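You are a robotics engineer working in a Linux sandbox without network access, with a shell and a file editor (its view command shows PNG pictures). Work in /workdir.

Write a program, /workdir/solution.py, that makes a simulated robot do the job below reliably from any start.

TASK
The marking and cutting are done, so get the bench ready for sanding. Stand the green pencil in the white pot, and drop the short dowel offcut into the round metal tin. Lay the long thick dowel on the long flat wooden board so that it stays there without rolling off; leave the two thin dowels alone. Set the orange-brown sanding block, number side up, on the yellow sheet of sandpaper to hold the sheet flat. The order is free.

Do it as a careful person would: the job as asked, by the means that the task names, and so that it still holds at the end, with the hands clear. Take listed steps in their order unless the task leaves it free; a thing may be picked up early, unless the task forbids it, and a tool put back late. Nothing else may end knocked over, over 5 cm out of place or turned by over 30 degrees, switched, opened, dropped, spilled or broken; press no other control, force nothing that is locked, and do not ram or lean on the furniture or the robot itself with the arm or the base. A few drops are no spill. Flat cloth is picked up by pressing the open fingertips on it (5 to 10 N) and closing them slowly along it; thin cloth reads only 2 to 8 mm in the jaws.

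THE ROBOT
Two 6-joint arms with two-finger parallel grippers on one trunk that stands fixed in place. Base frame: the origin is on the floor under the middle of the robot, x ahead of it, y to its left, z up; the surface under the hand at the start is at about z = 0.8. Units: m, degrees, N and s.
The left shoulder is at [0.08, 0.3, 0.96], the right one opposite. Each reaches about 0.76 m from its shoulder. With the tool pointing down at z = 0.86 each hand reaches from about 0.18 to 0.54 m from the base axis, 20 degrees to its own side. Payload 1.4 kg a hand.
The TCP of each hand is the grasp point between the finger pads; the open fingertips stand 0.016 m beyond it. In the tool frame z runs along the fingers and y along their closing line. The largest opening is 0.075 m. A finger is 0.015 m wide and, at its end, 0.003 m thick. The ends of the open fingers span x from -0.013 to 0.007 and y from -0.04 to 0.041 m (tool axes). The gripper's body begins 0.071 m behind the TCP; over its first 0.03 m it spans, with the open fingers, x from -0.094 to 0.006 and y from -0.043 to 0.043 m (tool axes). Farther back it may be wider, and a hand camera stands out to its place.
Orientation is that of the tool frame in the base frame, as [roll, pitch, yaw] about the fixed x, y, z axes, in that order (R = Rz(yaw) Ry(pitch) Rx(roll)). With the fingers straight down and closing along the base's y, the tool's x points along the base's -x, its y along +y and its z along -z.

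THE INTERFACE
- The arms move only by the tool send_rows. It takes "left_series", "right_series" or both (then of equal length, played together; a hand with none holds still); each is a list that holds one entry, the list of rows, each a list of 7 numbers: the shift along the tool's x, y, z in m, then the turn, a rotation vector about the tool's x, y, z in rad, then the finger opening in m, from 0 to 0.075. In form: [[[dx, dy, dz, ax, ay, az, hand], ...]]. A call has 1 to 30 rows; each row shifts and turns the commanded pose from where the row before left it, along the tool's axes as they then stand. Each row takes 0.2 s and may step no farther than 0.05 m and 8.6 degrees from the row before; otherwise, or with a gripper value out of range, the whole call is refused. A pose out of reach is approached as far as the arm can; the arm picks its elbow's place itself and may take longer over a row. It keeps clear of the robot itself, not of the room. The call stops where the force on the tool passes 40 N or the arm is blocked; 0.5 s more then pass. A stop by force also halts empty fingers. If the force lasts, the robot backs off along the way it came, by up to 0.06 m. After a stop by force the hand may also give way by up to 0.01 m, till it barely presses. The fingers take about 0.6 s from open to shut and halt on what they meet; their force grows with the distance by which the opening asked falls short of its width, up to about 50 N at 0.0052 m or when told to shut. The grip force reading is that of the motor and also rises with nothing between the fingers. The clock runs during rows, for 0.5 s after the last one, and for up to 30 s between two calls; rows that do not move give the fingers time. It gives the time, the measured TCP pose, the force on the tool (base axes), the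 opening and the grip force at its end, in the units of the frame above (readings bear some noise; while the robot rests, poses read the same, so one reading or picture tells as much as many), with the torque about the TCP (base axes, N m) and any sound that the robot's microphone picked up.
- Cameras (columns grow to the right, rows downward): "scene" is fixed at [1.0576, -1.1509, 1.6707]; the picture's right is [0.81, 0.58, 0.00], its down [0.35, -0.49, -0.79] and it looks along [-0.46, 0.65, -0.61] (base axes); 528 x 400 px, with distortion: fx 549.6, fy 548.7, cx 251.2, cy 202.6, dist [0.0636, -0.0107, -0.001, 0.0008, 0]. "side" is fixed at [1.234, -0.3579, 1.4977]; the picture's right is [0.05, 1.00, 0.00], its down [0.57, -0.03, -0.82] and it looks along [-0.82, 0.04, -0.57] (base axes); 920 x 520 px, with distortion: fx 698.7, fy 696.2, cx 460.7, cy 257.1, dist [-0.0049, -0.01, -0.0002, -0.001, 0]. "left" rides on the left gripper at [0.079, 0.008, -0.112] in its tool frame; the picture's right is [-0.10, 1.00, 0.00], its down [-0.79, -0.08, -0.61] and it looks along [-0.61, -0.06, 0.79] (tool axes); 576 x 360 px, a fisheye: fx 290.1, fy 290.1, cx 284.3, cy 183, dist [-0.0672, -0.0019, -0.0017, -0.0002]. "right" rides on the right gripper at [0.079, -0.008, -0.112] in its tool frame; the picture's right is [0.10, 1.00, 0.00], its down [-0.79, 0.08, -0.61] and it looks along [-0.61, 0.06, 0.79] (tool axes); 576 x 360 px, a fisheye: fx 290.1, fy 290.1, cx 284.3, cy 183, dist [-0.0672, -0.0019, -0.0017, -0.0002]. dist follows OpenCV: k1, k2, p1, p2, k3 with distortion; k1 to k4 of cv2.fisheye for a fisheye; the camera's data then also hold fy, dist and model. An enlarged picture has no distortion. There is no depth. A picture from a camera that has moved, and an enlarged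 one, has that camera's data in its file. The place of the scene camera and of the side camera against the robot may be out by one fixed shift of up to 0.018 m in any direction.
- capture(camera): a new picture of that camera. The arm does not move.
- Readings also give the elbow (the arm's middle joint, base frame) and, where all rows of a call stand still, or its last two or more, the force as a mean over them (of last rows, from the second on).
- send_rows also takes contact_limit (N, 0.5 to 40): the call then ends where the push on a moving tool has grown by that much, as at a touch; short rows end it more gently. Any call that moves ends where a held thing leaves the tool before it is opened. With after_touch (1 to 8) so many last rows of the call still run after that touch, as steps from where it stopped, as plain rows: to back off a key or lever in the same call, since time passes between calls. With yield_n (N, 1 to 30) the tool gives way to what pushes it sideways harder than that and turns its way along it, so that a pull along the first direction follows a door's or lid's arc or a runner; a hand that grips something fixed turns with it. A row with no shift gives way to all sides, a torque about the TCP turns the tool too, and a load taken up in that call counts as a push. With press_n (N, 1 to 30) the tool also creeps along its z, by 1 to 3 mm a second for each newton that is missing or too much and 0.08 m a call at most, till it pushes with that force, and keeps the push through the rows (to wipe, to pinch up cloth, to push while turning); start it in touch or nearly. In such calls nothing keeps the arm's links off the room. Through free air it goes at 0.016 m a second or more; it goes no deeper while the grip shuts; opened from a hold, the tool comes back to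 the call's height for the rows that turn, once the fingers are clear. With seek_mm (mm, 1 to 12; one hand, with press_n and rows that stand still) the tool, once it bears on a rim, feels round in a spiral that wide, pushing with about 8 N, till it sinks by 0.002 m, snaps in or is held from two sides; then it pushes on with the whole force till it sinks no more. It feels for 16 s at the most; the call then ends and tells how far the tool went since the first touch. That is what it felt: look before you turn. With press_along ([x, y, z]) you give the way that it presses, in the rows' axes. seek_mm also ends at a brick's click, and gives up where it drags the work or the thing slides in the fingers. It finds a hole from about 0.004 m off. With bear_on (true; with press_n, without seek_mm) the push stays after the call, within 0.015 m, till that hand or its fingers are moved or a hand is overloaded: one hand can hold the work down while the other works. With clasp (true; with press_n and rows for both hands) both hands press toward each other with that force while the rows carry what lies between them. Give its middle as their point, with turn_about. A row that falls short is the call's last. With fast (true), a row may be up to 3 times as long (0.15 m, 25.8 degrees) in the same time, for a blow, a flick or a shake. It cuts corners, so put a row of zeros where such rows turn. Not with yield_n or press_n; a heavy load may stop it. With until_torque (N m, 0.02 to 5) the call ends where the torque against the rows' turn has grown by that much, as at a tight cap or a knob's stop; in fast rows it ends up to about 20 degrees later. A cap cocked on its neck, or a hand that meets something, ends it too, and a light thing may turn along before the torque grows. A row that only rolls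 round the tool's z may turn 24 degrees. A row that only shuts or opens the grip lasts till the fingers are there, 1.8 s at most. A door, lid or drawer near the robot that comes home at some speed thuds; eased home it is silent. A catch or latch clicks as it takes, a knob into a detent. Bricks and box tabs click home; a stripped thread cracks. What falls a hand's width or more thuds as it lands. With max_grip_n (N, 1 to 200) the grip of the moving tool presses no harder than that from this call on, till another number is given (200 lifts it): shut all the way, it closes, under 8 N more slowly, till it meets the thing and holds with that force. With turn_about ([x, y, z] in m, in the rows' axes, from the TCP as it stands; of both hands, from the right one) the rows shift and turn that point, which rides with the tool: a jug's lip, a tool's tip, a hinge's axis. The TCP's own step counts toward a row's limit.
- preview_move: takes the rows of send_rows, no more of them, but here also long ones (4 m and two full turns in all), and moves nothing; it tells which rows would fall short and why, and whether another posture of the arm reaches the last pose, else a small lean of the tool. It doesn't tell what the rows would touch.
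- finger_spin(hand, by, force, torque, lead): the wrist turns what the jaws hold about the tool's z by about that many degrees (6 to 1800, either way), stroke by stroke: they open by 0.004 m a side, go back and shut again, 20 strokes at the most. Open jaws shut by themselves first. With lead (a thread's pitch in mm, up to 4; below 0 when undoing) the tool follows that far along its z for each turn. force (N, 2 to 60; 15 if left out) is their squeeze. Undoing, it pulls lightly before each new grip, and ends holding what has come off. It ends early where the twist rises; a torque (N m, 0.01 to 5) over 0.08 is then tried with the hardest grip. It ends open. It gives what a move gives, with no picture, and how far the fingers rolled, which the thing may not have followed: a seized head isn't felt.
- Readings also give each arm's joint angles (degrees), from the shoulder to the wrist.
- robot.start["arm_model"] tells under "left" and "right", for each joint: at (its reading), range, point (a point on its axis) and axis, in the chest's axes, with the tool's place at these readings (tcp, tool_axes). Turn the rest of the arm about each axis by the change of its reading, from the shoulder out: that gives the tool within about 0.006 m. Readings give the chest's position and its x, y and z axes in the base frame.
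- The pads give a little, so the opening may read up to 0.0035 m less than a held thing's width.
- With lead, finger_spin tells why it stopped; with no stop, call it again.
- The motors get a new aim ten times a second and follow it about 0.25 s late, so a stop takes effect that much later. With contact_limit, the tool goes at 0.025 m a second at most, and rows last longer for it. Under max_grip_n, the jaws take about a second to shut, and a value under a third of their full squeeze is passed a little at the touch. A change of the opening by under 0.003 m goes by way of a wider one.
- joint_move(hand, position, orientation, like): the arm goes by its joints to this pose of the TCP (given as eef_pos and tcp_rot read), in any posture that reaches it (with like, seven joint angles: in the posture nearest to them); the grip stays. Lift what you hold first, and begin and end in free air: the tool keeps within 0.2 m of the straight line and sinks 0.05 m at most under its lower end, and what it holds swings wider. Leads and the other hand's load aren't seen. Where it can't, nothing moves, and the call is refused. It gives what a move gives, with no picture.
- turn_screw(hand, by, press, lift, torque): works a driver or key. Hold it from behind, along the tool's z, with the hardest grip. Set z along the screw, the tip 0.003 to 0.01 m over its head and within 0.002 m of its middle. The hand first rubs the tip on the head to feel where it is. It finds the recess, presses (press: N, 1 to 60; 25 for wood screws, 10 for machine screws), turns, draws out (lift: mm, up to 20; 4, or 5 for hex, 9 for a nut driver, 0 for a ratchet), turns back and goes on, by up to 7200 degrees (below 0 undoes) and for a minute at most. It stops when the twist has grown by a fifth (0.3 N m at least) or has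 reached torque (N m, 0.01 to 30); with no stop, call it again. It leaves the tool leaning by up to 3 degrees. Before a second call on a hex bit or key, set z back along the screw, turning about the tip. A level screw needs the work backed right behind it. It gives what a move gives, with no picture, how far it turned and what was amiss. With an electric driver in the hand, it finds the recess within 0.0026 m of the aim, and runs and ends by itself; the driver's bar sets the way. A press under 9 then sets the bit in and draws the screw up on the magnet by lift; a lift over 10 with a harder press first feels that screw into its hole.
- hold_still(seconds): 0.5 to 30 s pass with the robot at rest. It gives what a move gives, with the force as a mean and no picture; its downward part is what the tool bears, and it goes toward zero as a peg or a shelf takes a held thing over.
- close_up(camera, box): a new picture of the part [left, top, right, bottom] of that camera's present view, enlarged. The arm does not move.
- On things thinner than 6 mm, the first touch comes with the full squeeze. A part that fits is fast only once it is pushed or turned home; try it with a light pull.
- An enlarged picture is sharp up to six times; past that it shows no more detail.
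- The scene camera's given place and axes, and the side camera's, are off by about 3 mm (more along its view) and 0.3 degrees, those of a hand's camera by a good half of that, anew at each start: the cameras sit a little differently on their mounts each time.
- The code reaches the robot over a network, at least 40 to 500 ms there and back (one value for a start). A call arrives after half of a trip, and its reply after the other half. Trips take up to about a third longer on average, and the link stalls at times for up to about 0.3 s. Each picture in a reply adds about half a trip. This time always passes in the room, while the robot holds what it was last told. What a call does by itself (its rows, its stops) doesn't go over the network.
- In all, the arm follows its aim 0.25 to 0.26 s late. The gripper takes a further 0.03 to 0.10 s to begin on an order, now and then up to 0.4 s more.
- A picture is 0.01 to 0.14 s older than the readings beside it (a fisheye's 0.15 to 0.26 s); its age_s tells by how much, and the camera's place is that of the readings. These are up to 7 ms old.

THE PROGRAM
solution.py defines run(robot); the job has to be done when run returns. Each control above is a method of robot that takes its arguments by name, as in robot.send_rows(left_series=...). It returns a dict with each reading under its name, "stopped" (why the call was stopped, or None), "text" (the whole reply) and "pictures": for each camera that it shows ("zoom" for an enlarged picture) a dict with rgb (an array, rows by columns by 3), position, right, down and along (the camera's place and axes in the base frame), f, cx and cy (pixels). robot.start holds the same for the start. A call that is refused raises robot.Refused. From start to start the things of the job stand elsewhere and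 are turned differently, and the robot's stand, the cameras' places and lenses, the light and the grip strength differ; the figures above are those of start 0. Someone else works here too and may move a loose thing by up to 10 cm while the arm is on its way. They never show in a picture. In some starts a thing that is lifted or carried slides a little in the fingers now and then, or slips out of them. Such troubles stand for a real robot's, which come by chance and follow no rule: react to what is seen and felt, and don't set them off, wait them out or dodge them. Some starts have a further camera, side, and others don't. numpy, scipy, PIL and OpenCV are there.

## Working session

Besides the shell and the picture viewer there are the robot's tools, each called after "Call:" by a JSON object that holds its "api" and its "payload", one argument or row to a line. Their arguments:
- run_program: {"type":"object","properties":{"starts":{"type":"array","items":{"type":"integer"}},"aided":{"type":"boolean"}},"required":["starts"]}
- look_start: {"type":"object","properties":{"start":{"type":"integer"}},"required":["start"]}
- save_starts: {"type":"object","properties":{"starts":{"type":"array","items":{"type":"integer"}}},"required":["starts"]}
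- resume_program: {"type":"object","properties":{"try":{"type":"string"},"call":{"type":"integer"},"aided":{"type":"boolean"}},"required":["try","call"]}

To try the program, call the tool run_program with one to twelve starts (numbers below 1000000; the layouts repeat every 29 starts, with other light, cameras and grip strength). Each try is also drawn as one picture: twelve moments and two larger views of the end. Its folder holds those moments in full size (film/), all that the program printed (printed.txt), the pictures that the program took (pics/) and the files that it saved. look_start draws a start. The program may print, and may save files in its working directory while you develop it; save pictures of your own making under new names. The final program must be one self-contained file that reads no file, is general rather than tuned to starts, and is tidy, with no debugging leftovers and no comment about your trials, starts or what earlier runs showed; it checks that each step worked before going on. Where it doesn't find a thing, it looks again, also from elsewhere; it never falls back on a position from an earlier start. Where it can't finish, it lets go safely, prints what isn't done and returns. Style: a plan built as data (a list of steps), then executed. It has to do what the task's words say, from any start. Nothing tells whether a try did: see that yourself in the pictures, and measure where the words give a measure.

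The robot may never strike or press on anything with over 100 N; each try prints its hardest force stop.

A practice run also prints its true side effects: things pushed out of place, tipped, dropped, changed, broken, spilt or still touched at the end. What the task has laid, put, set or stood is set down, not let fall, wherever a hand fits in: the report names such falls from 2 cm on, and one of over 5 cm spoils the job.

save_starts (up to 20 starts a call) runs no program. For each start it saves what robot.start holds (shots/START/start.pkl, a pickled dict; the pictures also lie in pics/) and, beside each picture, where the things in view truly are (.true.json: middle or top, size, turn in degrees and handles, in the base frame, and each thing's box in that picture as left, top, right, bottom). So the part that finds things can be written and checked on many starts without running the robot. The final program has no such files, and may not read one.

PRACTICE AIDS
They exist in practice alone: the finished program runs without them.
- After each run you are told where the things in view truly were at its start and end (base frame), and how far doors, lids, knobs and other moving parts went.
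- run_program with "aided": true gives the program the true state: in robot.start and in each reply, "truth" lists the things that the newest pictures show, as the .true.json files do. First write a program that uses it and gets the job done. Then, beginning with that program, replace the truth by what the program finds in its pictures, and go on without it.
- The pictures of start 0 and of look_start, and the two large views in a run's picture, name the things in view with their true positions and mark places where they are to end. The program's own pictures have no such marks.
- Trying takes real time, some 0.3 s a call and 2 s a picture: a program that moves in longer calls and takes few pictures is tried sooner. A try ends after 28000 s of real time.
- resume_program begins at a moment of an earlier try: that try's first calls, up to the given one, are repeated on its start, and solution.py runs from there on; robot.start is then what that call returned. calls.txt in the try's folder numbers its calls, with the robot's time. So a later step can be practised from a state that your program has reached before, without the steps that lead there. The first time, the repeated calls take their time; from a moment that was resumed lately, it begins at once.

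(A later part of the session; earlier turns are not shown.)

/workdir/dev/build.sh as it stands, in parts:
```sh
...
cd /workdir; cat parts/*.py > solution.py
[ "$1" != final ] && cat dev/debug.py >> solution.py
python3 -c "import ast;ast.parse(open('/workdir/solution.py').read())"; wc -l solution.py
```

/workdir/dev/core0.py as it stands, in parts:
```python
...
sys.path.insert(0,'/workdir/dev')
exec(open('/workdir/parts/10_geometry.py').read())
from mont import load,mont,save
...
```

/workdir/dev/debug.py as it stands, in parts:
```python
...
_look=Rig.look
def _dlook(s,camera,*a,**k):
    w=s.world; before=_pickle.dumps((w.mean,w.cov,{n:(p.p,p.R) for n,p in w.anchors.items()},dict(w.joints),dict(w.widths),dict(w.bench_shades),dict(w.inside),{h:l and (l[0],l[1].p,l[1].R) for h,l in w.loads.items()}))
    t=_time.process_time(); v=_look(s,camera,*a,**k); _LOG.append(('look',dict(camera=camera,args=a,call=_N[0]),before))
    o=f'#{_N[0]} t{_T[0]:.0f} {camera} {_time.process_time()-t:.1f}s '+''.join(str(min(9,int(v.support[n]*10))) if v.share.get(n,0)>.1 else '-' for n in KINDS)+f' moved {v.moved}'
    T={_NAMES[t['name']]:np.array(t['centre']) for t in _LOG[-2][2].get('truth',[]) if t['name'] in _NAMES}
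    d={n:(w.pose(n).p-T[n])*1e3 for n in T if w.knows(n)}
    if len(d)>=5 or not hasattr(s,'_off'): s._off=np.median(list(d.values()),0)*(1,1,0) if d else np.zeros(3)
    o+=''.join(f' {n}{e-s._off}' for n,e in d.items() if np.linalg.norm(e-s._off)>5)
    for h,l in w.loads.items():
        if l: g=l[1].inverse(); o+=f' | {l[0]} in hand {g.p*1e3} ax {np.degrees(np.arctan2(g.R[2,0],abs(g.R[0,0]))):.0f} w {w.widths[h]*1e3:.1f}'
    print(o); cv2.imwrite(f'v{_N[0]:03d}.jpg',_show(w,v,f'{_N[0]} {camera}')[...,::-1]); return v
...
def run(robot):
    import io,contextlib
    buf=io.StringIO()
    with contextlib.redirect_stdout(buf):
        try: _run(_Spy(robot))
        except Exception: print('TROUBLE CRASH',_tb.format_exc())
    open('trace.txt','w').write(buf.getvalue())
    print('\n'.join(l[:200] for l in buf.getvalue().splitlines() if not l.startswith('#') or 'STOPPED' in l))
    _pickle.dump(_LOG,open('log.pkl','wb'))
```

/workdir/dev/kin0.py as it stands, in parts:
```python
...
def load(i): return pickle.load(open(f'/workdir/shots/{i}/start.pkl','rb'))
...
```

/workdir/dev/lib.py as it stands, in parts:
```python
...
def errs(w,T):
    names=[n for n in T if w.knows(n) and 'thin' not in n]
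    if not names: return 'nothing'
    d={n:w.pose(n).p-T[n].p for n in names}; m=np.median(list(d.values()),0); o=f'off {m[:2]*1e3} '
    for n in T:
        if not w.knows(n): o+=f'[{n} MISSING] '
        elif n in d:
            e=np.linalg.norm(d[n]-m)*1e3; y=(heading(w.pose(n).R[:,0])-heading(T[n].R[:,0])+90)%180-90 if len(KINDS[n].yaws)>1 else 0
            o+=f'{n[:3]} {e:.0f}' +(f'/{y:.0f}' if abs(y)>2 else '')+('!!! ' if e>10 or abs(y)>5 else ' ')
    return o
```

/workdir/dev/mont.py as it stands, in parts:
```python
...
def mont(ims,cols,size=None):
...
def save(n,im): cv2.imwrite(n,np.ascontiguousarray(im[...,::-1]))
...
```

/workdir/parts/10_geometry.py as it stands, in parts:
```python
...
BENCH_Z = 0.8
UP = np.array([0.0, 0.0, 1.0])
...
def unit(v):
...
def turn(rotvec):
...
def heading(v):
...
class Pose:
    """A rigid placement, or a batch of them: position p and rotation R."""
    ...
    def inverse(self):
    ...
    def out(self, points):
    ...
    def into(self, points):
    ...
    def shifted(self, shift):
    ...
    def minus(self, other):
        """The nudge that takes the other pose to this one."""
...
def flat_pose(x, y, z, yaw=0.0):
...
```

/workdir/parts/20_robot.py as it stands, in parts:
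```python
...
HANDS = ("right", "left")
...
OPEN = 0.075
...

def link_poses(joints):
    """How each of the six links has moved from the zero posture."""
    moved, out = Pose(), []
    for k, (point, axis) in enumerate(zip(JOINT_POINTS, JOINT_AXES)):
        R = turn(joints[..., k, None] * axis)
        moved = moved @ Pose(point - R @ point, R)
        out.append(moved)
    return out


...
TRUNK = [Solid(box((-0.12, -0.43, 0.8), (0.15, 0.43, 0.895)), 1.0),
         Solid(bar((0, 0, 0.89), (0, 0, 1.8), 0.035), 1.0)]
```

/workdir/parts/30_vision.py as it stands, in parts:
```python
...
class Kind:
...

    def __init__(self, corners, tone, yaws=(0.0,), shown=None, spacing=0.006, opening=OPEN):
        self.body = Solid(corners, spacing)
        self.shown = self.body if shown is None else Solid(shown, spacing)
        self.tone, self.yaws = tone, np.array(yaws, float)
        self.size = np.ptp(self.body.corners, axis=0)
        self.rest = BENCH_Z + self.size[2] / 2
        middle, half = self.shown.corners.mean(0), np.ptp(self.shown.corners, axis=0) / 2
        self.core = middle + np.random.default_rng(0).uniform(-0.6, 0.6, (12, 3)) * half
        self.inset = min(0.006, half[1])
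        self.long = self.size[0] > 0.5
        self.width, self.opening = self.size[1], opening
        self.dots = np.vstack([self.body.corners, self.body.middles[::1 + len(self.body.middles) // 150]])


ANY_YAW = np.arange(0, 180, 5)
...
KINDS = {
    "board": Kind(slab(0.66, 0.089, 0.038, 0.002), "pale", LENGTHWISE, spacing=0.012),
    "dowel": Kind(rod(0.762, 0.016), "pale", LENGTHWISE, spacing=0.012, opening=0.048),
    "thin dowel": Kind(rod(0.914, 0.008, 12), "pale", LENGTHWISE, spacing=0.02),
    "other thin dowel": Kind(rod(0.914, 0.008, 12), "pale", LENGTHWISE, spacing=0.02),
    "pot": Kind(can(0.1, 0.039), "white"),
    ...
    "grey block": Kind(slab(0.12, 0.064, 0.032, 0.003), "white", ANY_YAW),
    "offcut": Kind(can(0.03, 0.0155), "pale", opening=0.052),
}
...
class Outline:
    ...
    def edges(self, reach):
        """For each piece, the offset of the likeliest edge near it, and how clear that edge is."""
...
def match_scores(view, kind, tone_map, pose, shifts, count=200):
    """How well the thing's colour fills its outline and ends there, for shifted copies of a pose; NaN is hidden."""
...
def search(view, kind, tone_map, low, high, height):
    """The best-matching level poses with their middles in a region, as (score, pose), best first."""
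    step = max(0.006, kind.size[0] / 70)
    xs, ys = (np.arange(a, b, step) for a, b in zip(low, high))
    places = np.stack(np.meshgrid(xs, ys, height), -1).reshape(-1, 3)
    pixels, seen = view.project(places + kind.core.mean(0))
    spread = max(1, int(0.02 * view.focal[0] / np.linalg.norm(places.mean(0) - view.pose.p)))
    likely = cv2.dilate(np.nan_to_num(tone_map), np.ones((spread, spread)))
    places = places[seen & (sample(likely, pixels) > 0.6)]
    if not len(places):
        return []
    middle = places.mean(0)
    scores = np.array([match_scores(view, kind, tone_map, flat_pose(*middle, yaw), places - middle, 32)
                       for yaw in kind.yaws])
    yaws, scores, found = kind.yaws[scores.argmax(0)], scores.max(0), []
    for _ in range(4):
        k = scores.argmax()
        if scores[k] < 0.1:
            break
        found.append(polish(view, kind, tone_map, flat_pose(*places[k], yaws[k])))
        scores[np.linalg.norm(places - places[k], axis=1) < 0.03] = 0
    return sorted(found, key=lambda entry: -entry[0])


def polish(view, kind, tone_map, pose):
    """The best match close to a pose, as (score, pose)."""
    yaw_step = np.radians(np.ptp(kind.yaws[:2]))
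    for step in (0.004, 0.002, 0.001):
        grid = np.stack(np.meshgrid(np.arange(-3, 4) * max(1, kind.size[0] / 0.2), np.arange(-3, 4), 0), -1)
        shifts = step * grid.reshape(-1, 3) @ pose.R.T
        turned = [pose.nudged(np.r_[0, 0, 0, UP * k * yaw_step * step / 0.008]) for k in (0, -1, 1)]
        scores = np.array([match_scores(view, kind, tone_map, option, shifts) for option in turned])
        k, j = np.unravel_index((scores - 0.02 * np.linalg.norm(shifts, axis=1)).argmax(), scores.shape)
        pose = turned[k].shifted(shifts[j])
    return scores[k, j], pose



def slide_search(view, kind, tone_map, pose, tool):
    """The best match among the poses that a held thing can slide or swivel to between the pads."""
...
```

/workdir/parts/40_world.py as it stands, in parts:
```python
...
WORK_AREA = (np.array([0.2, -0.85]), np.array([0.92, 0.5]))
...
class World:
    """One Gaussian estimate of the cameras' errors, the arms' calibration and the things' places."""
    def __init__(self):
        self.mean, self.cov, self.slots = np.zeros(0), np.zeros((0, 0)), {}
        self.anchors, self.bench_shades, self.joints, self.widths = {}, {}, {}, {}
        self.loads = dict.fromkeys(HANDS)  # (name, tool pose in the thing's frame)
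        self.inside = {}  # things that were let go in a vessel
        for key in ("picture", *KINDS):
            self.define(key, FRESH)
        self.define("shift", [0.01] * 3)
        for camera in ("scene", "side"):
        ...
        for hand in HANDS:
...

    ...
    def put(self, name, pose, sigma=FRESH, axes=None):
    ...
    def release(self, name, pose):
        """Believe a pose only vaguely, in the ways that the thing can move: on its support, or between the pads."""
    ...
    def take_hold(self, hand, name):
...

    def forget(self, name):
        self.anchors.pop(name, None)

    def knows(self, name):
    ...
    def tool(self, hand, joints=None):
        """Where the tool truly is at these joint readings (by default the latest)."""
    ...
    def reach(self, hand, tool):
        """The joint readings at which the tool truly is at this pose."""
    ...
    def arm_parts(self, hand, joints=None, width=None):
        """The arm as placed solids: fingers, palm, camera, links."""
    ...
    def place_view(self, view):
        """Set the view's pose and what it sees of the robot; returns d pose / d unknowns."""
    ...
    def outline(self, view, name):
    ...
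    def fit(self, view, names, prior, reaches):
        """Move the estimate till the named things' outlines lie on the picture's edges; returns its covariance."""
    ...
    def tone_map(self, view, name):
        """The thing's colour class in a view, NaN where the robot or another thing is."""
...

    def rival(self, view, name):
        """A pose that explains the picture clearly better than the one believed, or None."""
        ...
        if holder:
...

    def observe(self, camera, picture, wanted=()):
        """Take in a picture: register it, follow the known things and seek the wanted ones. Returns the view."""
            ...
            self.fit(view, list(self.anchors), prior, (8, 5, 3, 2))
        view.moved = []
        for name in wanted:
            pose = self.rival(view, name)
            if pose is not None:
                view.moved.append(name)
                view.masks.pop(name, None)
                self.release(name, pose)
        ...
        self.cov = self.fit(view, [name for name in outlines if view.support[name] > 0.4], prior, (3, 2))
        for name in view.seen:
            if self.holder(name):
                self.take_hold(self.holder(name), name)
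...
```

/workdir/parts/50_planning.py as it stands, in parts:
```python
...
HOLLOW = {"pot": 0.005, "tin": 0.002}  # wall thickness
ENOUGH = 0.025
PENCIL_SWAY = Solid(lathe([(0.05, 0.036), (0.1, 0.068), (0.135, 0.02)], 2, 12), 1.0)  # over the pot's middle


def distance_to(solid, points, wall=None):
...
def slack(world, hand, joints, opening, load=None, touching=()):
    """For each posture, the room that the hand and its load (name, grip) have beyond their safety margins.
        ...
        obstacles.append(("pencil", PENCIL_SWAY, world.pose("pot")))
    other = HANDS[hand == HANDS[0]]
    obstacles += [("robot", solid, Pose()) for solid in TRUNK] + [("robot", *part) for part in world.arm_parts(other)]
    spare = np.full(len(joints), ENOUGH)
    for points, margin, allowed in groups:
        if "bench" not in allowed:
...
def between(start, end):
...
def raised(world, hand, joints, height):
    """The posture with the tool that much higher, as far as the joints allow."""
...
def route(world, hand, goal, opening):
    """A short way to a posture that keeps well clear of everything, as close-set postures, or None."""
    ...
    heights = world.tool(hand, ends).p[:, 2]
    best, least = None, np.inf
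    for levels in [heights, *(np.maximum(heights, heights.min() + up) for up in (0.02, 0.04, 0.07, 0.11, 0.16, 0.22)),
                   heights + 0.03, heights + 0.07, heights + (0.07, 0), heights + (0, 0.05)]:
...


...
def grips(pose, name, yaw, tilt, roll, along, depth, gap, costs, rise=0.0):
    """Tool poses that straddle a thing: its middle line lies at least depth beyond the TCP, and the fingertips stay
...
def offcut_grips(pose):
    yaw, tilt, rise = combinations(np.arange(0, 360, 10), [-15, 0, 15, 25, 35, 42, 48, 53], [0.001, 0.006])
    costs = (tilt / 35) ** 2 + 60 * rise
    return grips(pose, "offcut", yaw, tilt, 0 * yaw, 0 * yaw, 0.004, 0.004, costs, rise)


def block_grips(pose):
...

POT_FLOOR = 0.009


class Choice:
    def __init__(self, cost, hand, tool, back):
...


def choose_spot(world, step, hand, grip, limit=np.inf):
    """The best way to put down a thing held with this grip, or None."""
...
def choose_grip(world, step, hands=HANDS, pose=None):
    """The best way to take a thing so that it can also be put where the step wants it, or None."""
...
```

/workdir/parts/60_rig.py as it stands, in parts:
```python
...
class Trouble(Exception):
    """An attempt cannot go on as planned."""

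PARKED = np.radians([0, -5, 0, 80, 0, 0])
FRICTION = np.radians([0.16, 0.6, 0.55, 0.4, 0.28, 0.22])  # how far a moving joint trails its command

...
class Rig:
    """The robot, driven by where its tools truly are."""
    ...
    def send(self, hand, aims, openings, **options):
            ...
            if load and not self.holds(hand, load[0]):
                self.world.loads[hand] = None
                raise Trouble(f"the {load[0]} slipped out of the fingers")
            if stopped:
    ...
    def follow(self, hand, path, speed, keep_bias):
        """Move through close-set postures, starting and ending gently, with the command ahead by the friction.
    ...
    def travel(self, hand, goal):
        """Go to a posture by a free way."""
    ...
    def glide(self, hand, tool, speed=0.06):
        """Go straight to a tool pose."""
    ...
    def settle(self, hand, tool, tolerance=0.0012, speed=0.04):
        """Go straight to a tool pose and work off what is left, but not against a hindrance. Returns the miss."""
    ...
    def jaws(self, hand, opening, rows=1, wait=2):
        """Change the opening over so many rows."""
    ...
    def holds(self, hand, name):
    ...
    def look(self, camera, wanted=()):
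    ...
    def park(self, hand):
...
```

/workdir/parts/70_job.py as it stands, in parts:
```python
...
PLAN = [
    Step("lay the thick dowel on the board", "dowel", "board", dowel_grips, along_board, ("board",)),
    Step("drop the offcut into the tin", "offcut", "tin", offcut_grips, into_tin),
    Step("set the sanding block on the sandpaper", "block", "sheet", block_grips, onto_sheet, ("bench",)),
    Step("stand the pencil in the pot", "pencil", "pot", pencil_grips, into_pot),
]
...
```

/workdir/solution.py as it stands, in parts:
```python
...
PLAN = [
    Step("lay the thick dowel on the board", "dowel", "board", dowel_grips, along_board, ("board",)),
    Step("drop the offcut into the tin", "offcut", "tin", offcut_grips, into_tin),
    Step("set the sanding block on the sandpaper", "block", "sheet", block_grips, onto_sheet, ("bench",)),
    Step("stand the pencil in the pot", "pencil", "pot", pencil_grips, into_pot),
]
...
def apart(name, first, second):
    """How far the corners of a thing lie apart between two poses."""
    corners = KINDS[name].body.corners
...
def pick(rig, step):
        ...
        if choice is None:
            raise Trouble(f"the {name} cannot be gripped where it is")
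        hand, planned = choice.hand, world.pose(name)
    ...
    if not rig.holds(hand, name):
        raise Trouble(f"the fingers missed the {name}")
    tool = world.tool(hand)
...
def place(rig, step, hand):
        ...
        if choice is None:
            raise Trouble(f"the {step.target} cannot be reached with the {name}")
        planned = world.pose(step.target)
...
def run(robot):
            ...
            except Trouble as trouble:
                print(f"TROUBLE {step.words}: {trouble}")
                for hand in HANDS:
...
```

```bash
cd /workdir && cat >> dev/lib.py <<'EOF'
def restore(run,call,apply=True):
    """World right after (or before) the look whose capture was call number `call`."""
    L=pickle.load(open(glob.glob('/workdir/runs/'+run+'*')[0]+'/log.pkl','rb'))
    for k,e in enumerate(L):
        if e[0]=='look' and e[1]['call']==call: break
    else: raise KeyError(call)
    st=pickle.loads(e[2]); w=World()
    w.mean,w.cov,an,w.joints,w.widths,w.bench_shades,w.inside,lo=st[:8]
    w.anchors={n:Pose(*p) for n,p in an.items()}; w.loads={h:l and (l[0],Pose(l[1],l[2])) for h,l in lo.items()}
    cam=e[1]['camera']; pic=L[k-1][2]['pictures'][cam]
    v=w.observe(cam,pic,*e[1]['args']) if apply else None
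    return w,v,pic,e[1],L[k-1][2]
EOF
cat > /tmp/a.py <<'EOF'
import sys; sys.path.insert(0,'/workdir/dev')
from lib import *
w,v,*_=restore('006_start1',135)
step=PLAN[3]; hand='right'
c=choose_spot(w,step,hand,w.loads[hand][1]); goal=w.reach(hand,c.tool.shifted(c.back))
print(np.degrees(w.joints[hand]),np.degrees(goal))
ends=np.array([w.joints[hand],goal]); heights=w.tool(hand,ends).p[:,2]; print(heights*1e3, slack(w,hand,ends,.006,w.loads[hand])*1e3)
for levels in [heights, *(np.maximum(heights, heights.min() + up) for up in (0.02, 0.04, 0.07, 0.11, 0.16, 0.22)),heights + 0.03, heights + 0.07, heights + (0.07, 0), heights + (0, 0.05)]:
    over = [raised(w, hand, q, level - z) for q, z, level in zip(ends, heights, levels) if level > z]
    stops = [ends[0], *over, ends[1]]
    path = np.vstack([between(a, b) for a, b in zip(stops, stops[1:])])
    s=slack(w,hand,path,.006,w.loads[hand]); print(levels*1e3,s.min()*1e3,s.argmin(),len(s),w.tool(hand,path[s.argmin()]).p*1e3)
EOF
export OPENBLAS_NUM_THREADS=1; python3 /tmp/a.py
```

```text
[  3.   50.6 -27.6  70.2   1.1 -85.5] [-33.   42.2 -17.2 -21.8  57.6   0.3]
[ 847.8 1062.1] [25. 25.]
[ 847.8 1062.1] -6.672581125412466 19 55 [ 609.1 -367.4  874.9]
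[ 867.8 1062.1] -5.492200321913478 42 61 [ 659.1 -440.9  967.5]
[ 887.8 1062.1] -5.497990205946317 45 66 [ 658.7 -437.   969. ]
[ 917.8 1062.1] -5.48656699017154 51 72 [ 663.5 -441.2  985.3]
[ 957.8 1062.1] -5.486389102414627 47 83 [ 667.2 -391.4  978.6]
[1007.8 1062.1] -5.480900329284067 52 84 [ 676.5 -406.8  977.3]
[1067.8 1067.8] 0.03909648820364219 53 85 [ 676.2 -412.  1010.7]
[ 877.8 1092.1] -5.484063972918514 43 65 [ 659.7 -446.8  999.3]
[ 917.8 1132.1] -2.4181987831324787 42 73 [ 658.2 -427.  1015.3]
[ 917.8 1062.1] -5.48656699017154 51 72 [ 663.5 -441.2  985.3]
[ 847.8 1112.1] -5.380072097215177 33 59 [ 658.6 -436.7  988.4]
```

```bash
cd /workdir && cat > /tmp/a.py <<'EOF'
import sys; sys.path.insert(0,'/workdir/dev')
from lib import *
ims=[];ns=0
for i in range(40):
    s=pickle.load(open(f'shots/{i}/start.pkl','rb'))
    ns+='side' in s['pictures']
    if i>=29: continue
    cam='side' if 'side' in s['pictures'] else 'scene'
    T=json.load(open(f'shots/{i}/pics/000_{cam}.true.json'))['things']
    t=[t for t in T if t['name']=='coarse sanding block']
    if not t: ims.append(np.zeros((60,96,3),np.uint8)); continue
    b=np.array(t[0]['box']).astype(int); c=(b[:2]+b[2:])//2; r=max(b[2]-b[0],b[3]-b[1])//2+6
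    im=np.asarray(s['pictures'][cam]['rgb']); im=im[max(0,c[1]-r*5//8):c[1]+r*5//8,max(0,c[0]-r):c[0]+r]
    ims.append(cv2.resize(im,(160,100),interpolation=cv2.INTER_CUBIC))
print(ns)
save('viz/a.png',mont(ims,6,(160,100)))
EOF
export OPENBLAS_NUM_THREADS=1; python3 /tmp/a.py
```

```text
40
```

View /workdir/viz/a.png

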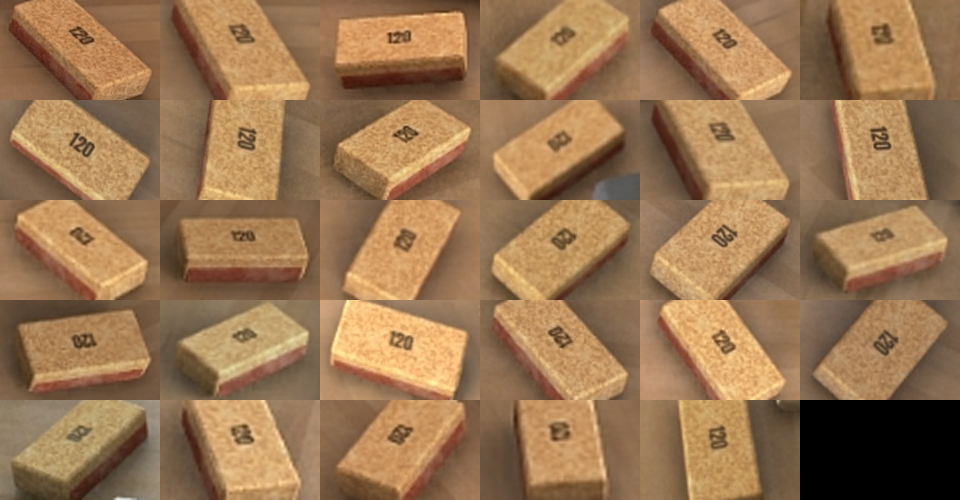

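```bash
cd /workdir && cp -r parts parts_v1 && python3 - <<'EOF'
import re
def sub(f,a,b,n=1):
    s=open(f).read(); assert s.count(a)>=1,(f,a); open(f,'w').write(s.replace(a,b) if n==0 else s.replace(a,b,n))
V='parts/30_vision.py'
sub(V,'''    def __init__(self, corners, tone, yaws=(0.0,), shown=None, spacing=0.006, opening=OPEN):''','''    def __init__(self, corners, tone, yaws=(0.0,), shown=None, spacing=0.006, opening=OPEN, topples=False):''')
sub(V,'''        self.tone, self.yaws = tone, np.array(yaws, float)
''','''        self.tone, self.turns = tone, turn(np.outer(np.radians(yaws), UP))
        if topples:
            self.turns = np.vstack([self.turns, turn(np.outer(np.radians(ANY_YAW[::4]), UP)) @ turn([0, np.pi / 2, 0])])
''')
sub(V,'"pale", opening=0.052),','"pale", opening=0.052, topples=True),')
sub(V,'''    scores = np.array([match_scores(view, kind, tone_map, flat_pose(*middle, yaw), places - middle, 32)
                       for yaw in kind.yaws])
    yaws, scores, found = kind.yaws[scores.argmax(0)], scores.max(0), []''','''    scores = np.array([match_scores(view, kind, tone_map, Pose(middle, R), places - middle, 32) for R in kind.turns])
    scores -= 0.08 * (kind.turns[:, 2, 2, None] < 0.5)
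    turns, scores, found = kind.turns[scores.argmax(0)], scores.max(0), []''')
sub(V,'flat_pose(*places[k], yaws[k])','Pose(places[k], turns[k])')
sub(V,'''    yaw_step = np.radians(np.ptp(kind.yaws[:2]))
''','''    yaw_step, along = np.radians(1 if kind.long else 5), flat_pose(0, 0, 0, heading(pose.R[:, 0])).R
''')
sub(V,'''grid.reshape(-1, 3) @ pose.R.T''','''grid.reshape(-1, 3) @ along.T''')
sub(V,'''    return scores[k, j], pose



''','''    return scores[k, j], pose


''')
W='parts/40_world.py'
s=open(W).read()
a=s.index('    def rival('); b=s.index('    def observe(')
s=s[:a]+'''    def over_board(self, pose, margin):
        """Whether the middle of a thing is over the board, that far inside its long edges."""
        reach = KINDS["board"].size[:2] / 2 - margin
        return self.knows("board") and (abs(self.pose("board").into(pose.p)[:2]) < reach).all()

    def candidates(self, view, name, tone_map, low, high):
        """Poses in a region where a loose thing may be, going by its colour."""
        kind = KINDS[name]
        found = search(view, kind, tone_map, low, high, kind.rest)
        if name != "board":
            found = [(score, pose) for score, pose in found if not self.over_board(pose, -0.3 * kind.width)]
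        if name == "dowel" and self.knows("board") and self.knows(name):
            middle = self.pose("board").p[:2]
            on_top = search(view, kind, tone_map, middle - 0.1, middle + 0.1, kind.rest + KINDS["board"].size[2])
            found += [(score, pose) for score, pose in on_top if self.over_board(pose, 0.0)]
        return [pose for score, pose in found if score > 0.25]

    def rival(self, view, name, anywhere):
        """A pose that explains the picture clearly better than the one believed, or None."""
        kind, tone_map, (low, high) = KINDS[name], self.tone_map(view, name), WORK_AREA
        holder, best, starts, to_beat = self.holder(name), None, [], 0.85
        if self.knows(name):
            pose = self.pose(name)
            if not anywhere:
                low, high = np.maximum(low, pose.p[:2] - 0.14), np.minimum(high, pose.p[:2] + 0.14)
            starts, to_beat = [pose], max(to_beat, self.merit(view, name, tone_map)[1] + (0.06 if kind.long else 0.2))
        if holder:
            starts.append(slide_search(view, kind, tone_map, self.pose(name), self.tool(holder)))
        else:
            starts += self.candidates(view, name, tone_map, low, high)
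        saved = self.mean.copy(), self.cov.copy(), dict(self.anchors)
        for start in starts:
            self.release(name, start)
            self.fit(view, [name], self.mean.copy(), (5, 3, 2))
            support, merit = self.merit(view, name, tone_map)
            if support > 0.6 and merit > to_beat:
                best, to_beat = self.pose(name), merit
            self.mean, self.cov, self.anchors = (part.copy() for part in saved)
            self.place_view(view)
        return best

'''+s[b:]
open(W,'w').write(s)
sub(W,'''        view.moved = []
        for name in wanted:
            pose = self.rival(view, name)
''','''        view.moved = []
        outlines = {name: self.outline(view, name) for name in self.anchors if name not in wanted}
        doubtful = [name for name, outline in outlines.items() if outline.share > 0.3 and outline.support() < 0.4]
        for name in (*wanted, *doubtful):
            pose = self.rival(view, name, name in self.astray)
''')
sub(W,'''        for name in view.seen:
''','''        self.astray -= view.seen
        for name in view.seen:
''')
sub(W,'''        self.inside = {}  # things that were let go in a vessel
''','''        self.inside = {}  # things that were let go in a vessel
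        self.astray = set()  # things that may be far from where they are believed
''')
sub(W,'''    def forget(self, name):''','''    def lose_hold(self, hand):
        """The load has fallen to the bench somewhere below."""
        name, self.loads[hand] = self.loads[hand][0], None
        pose = self.pose(name)
        self.put(name, flat_pose(*pose.p[:2], KINDS[name].rest, heading(pose.R[:, 0])))
        self.astray.add(name)

    def forget(self, name):''')
P='parts/50_planning.py'
s=open(P).read()
a=s.index('    best, least = None, np.inf\n    for levels'); b=s.index('        path = np.vstack([between')
s=s[:a]+'''    levels = [heights, *(np.maximum(heights, heights.min() + up) for up in (0.02, 0.04, 0.07, 0.11, 0.16, 0.22, 0.28)),
              heights + 0.03, heights + 0.07, heights + (0.07, 0), heights + (0, 0.05)]
    ways = [[raised(world, hand, q, level - z) for q, z, level in zip(ends, heights, pair) if level > z]
            for pair in levels]
    # Where the wrist turns much, it may do so early or late, or over the parking place.
    for first, last in [way for way in ways if len(way) == 2]:
        ways += [[first, np.r_[first[:3], last[3:]], last], [first, np.r_[last[:3], first[3:]], last]]
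    ways += [[way[0], PARKED, way[1]] for way in ways if len(way) == 2]
    best, least = None, np.inf
    for way in ways:
        stops = [ends[0], *way, ends[1]]
'''+s[b:]
s=s.replace('''ENOUGH = 0.025
''','''ENOUGH = 0.025
PARKED = np.radians([0, -5, 0, 80, 0, 0])
POT_FLOOR = 0.009
''').replace('''POT_FLOOR = 0.009


class Choice''','class Choice')
s=s.replace('''    costs = (tilt / 35) ** 2 + 60 * rise
    return grips(pose, "offcut",''','''    costs = (tilt / 35) ** 2 + 60 * rise
    if abs(pose.R[2, 2]) < 0.5:
        costs += 12 * np.sin(np.radians(2 * yaw)) ** 2
    return grips(flat_pose(*pose.p, heading(pose.R[:, 1])), "offcut",''')
open(P,'w').write(s)
R='parts/60_rig.py'
sub(R,'''PARKED = np.radians([0, -5, 0, 80, 0, 0])
''','')
sub(R,'''                self.world.loads[hand] = None
                raise''','''                self.world.lose_hold(hand)
                raise''')
sub('dev/lib.py',"if len(KINDS[n].yaws)>1 else 0","if len(KINDS[n].turns)>1 and n!='offcut' else 0")
sub('dev/debug.py',"for h,l in w.loads.items()}))","for h,l in w.loads.items()},set(w.astray)))")
sub('dev/lib.py',"    w.anchors={n:Pose(*p)","    w.astray=st[8] if len(st)>8 else set()\n    w.anchors={n:Pose(*p)")
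EOF
cat > parts/70_job.py <<'EOF'


# ---------------------------------------------------------------- finding things

LOOKOUTS = {"right": np.radians([(0, 13, -5, 74, 0, 0), (-22, 36, -34, 76, 0, 0), (21, 30, -23, 73, 0, -25)]),
            "left": np.radians([(-24, 31, -28, 79, 0, 0), (-35, 35, -25, 68, 0, 25)])}


def survey(rig):
    """Look the bench over with every camera, which also tells how the arms truly stand."""
    world = rig.world
    for hand in HANDS:
        rig.glide(hand, world.tool(hand).shifted(UP * 0.1), 0.15)
        rig.follow(hand, between(world.joints[hand], PARKED), 0.17, keep_bias=False)
    for camera in rig.fixed_cameras:
        rig.look(camera, [name for name in KINDS if not world.knows(name)])
    for hand in reversed(HANDS):
        for lookout in LOOKOUTS[hand]:
            rig.travel(hand, lookout)
            rig.look(hand, [name for name in KINDS if not world.knows(name) or KINDS[name].long])
        rig.park(hand)


def viewpoints(rig):
    """Cameras to look with, one after the other; the hands go to their lookouts only as the need arises."""
    yield from rig.fixed_cameras
    for hand in HANDS:
        rig.park(hand)
    yield from rig.fixed_cameras
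    for hand in HANDS:
        for lookout in LOOKOUTS[hand]:
            rig.travel(hand, lookout)
            yield hand
        rig.park(hand)


def sight(rig, names, cameras):
    """Look till each of the things has been seen; returns those that no camera showed."""
    unseen = set(names)
    for camera in cameras:
        unseen -= rig.look(camera, sorted(unseen)).seen
        if not unseen:
            break
    return unseen


def find(rig, names):
    """Make sure of where things are now: near their last places first, then anywhere on the bench."""
    for _ in range(2):
        names = sight(rig, names, viewpoints(rig))
        if not names:
            return
        rig.world.astray |= names
    raise Trouble(f"the {' and the '.join(sorted(names))} cannot be found")


def apart(name, first, second):
    """How far the corners of a thing lie apart between two poses."""
    corners = KINDS[name].body.corners
    return np.linalg.norm(first.out(corners)[:, None] - second.out(corners), axis=-1).min(1).max()


# ---------------------------------------------------------------- taking and placing

def hover(rig, step):
    """Bring an open hand close over the thing, wherever that is moved to meanwhile. Returns the grip to take."""
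    world, name = rig.world, step.thing
    for _ in range(5):
        choice = choose_grip(world, step)
        if choice is None:
            raise Trouble(f"the {name} cannot be gripped where it is")
        hand, planned = choice.hand, world.pose(name)
        grip = planned.inverse() @ choice.tool
        rig.park(other_hand(hand))
        rig.jaws(hand, KINDS[name].opening)
        rig.travel(hand, world.reach(hand, choice.tool.shifted(choice.back)))
        if sight(rig, [name], (hand, *rig.fixed_cameras)):
            find(rig, [name])
        elif apart(name, world.pose(name), planned) < 0.008:
            rig.settle(hand, (world.pose(name) @ grip).shifted(0.6 * choice.back), 0.002)
            if not sight(rig, [name], (hand, *rig.fixed_cameras)) and apart(name, world.pose(name), planned) < 0.012:
                return Choice(choice.cost, hand, world.pose(name) @ grip, choice.back)
            rig.glide(hand, world.tool(hand).shifted(0.5 * choice.back))
    raise Trouble(f"the {name} is not where it was seen")


def pick(rig, step):
    """Take the step's thing and lift it a little. Returns the hand that holds it."""
    world, name = rig.world, step.thing
    find(rig, [name, step.target])
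    choice = hover(rig, step)
    hand = choice.hand
    for part, tolerance in ((0.45, 0.0015), (0.2, 0.003), (0.0, 0.0015)):
        miss = rig.settle(hand, choice.tool.shifted(part * choice.back), tolerance)
    if np.linalg.norm(miss) > 0.005:
        raise Trouble(f"the fingers do not get down round the {name}")
    rig.jaws(hand, 0.0, 1, 4)
    if not rig.holds(hand, name):
        raise Trouble(f"the fingers missed the {name}")
    tool = world.tool(hand)
    world.put(name, world.pose(name).shifted(-tool.R[:, 1] * tool.into(world.pose(name).p)[1]))
    world.take_hold(hand, name)
    rig.glide(hand, tool.shifted(0.035 * unit(choice.back)))
    rig.look(hand, [name])
    return hand


def carry(rig, step, hand):
    """Bring the held thing over its target, wherever that is moved to meanwhile. Returns the way to put it down."""
    world, name = rig.world, step.thing
    for _ in range(5):
        choice = choose_spot(world, step, hand, world.loads[hand][1])
        if choice is None:
            raise Trouble(f"the {step.target} cannot be reached with the {name}")
        goal = world.pose(step.target).inverse() @ choice.tool @ world.loads[hand][1].inverse()
        rig.travel(hand, world.reach(hand, choice.tool.shifted(choice.back)))
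        for camera in (hand, *rig.fixed_cameras):
            rig.look(camera, [name, step.target])
        tool = world.pose(step.target) @ goal @ world.loads[hand][1]
        if np.linalg.norm(tool.minus(choice.tool) * (1, 1, 1, 0.1, 0.1, 0.1)) < 0.008:
            return Choice(choice.cost, hand, tool, choice.back)
    raise Trouble(f"the {name} cannot be lined up with the {step.target}")


def place(rig, step, hand):
    world, name = rig.world, step.thing
    choice = carry(rig, step, hand)
    rig.settle(hand, choice.tool.shifted(choice.back), 0.004)
    rig.settle(hand, choice.tool.shifted(unit(choice.back) * 0.01), 0.003)
    rig.settle(hand, choice.tool, 0.0015, 0.02)
    rig.look(hand)
    world.loads[hand] = None
    rig.jaws(hand, min(OPEN, KINDS[name].width + 0.005), 8, 4)
    rig.jaws(hand, min(OPEN, KINDS[name].width + 0.016), 6, 3)
    if step.target in HOLLOW:
        world.forget(name)
        world.inside[name] = step.target
    else:
        pose = world.pose(name)
        world.put(name, flat_pose(*pose.p[:2], KINDS[name].rest + KINDS[step.target].size[2], heading(pose.R[:, 0])))
    rig.glide(hand, world.tool(hand).shifted(unit(choice.back) * 0.08))
    rig.look(hand)


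def withdraw(rig):
    """After a failed attempt: let go, draw the hands back and up, and park them."""
    world = rig.world
    for hand in HANDS:
        tool = world.tool(hand)
        if tool.p[2] < BENCH_Z + 0.15:
            world.loads[hand] = None
            rig.jaws(hand, min(OPEN, world.widths[hand] + 0.015))
            rig.glide(hand, tool.shifted(0.07 * unit(UP - 0.7 * tool.R[:, 2])))
        rig.park(hand)


# ---------------------------------------------------------------- the job

class Step:
    def __init__(self, words, thing, target, grips, spots, rests_on=()):
        self.words, self.thing, self.target = words, thing, target
        self.grips, self.spots, self.rests_on = grips, spots, rests_on


PLAN = [
    Step("lay the thick dowel on the board", "dowel", "board", dowel_grips, along_board, ("board",)),
    Step("drop the offcut into the tin", "offcut", "tin", offcut_grips, into_tin),
    Step("set the sanding block on the sandpaper", "block", "sheet", block_grips, onto_sheet, ("bench",)),
    Step("stand the pencil in the pot", "pencil", "pot", pencil_grips, into_pot),
]


def run(robot):
    rig = Rig(robot)
    survey(rig)
    for step in PLAN:
        for _ in range(3):
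            try:
                place(rig, step, pick(rig, step))
                break
            except Trouble as trouble:
                print(f"TROUBLE {step.words}: {trouble}")
                withdraw(rig)
    for hand in HANDS:
        rig.park(hand)
    for camera in rig.fixed_cameras:
        rig.look(camera)
    for lookout in LOOKOUTS["right"]:
        rig.travel("right", lookout)
        rig.look("right")
    rig.park("right")
EOF
python3 - <<'EOF'
def sub(f,a,b):
    s=open(f).read(); assert a in s,(f,a); open(f,'w').write(s.replace(a,b))
sub('/workdir/parts/10_geometry.py','BENCH_Z','BENCH_Z')
sub('/workdir/parts/20_robot.py','def link_poses(','def other_hand(hand):\n    return HANDS[hand == HANDS[0]]\n\n\ndef link_poses(')
sub('/workdir/parts/50_planning.py','''    other = HANDS[hand == HANDS[0]]
    obstacles += [("robot", solid, Pose()) for solid in TRUNK] + [("robot", *part) for part in world.arm_parts(other)]
''','''    obstacles += [("robot", solid, Pose()) for solid in TRUNK]
    obstacles += [("robot", *part) for part in world.arm_parts(other_hand(hand))]
''')
sub('/workdir/dev/debug.py',"if not l.startswith('#') or 'STOPPED' in l","if not l.startswith('#') or 'STOPPED' in l or 'JUMP' in l")
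sub('/workdir/dev/debug.py',"    t=_time.process_time(); v=_look(s,camera,*a,**k);","    P0={n:w.pose(n) for n in w.anchors}; t=_time.process_time(); v=_look(s,camera,*a,**k)\n    for n in v.moved:\n        if n in P0 and _N[0]>20 and apart(n,P0[n],w.pose(n))>.012: print(f'#{_N[0]} JUMP {camera} {n} {apart(n,P0[n],w.pose(n))*1e3:.0f}',w.holder(n) or '')\n   ")
EOF
dev/build.sh; export OPENBLAS_NUM_THREADS=1; cat > /tmp/a.py <<'EOF'
import sys; sys.path.insert(0,'/workdir/dev')
from lib import *
w,v,*_=restore('006_start1',135)
step=PLAN[3]; hand='right'
c=choose_spot(w,step,hand,w.loads[hand][1]); goal=w.reach(hand,c.tool.shifted(c.back))
t=time.time();p=route(w,hand,goal,.006); print(time.time()-t,len(p),slack(w,hand,p,.006,w.loads[hand]).min(), w.tool(hand,p).p[::10]*1e3)
EOF
python3 /tmp/a.py; cat dev/t_find.py; python3 dev/t_find.py scene "range(6)"
```

```text
1363 solution.py
0.25772714614868164 86 0.020636190355017302 [[ 514.4 -314.1  847.8]
 [ 561.1 -311.2  934.5]
 [ 582.  -309.9 1027.9]
 [ 614.5 -335.1 1036.5]
 [ 647.4 -371.4 1046.2]
 [ 667.2 -411.9 1066.2]
 [ 668.7 -453.7 1092. ]
 [ 650.1 -493.  1117.4]
 [ 635.1 -511.7 1098.4]]
from lib import *
cams=sys.argv[1].split(','); ims=[]
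for i in eval(sys.argv[2]):
    s=load(i);w=World();feed(w,s);t=time.time();o=''
    for c in cams:
        v=w.observe(c,s['pictures'][c],[n for n in KINDS if not w.knows(n)])
        ims.append(show(w,v,label=f'{i} {c}'))
        o+=' '+''.join(str(min(9,int(v.support[n]*10))) if n in v.support else '-' for n in KINDS)
    print(i,f'{time.time()-t:.1f}s',o,errs(w,starttruth(i)),f"z {w.value('shift')[2]*1e3:.0f}",flush=True)
save('/workdir/viz/a.png',mont(ims[:12],3))
0 7.5s  999-9999997 off [-13.4  29.1] pen 0 pot 3 off 2 tin 3 dow 7 boa 6 blo 7 she 3 gre 13!!! [other thin dowel MISSING]  z -7
1 7.4s  999-9999997 off [-4.7  2.7] pen 7 pot 3 off 2 tin 1 dow 1 boa 0 blo 1 she 0 gre 1  z -9
2 5.8s  999999999-9 off [-2.2  1.7] pen 6 pot 3 off 0 tin 0 dow 0 boa 12!!! blo 2 she 1 [grey block MISSING]  z -13
3 6.6s  999-9999989 off [-13.   -8.7] pen 3 pot 5 off 0 tin 1 dow 2 boa 6 blo 3 she 2 gre 22!!!  z -12
4 6.9s  999-9999999 off [-18.3  -5.4] pen 8 pot 7 off 2 tin 2 dow 2 boa 4 blo 2 she 1 gre 6 [other thin dowel MISSING]  z -6
5 5.8s  999-99999-7 off [ -3.1 -10.3] pen 8 pot 6 off 2 tin 3 dow 2 boa 2 blo 6 she 5 [grey block MISSING]  z -10
```

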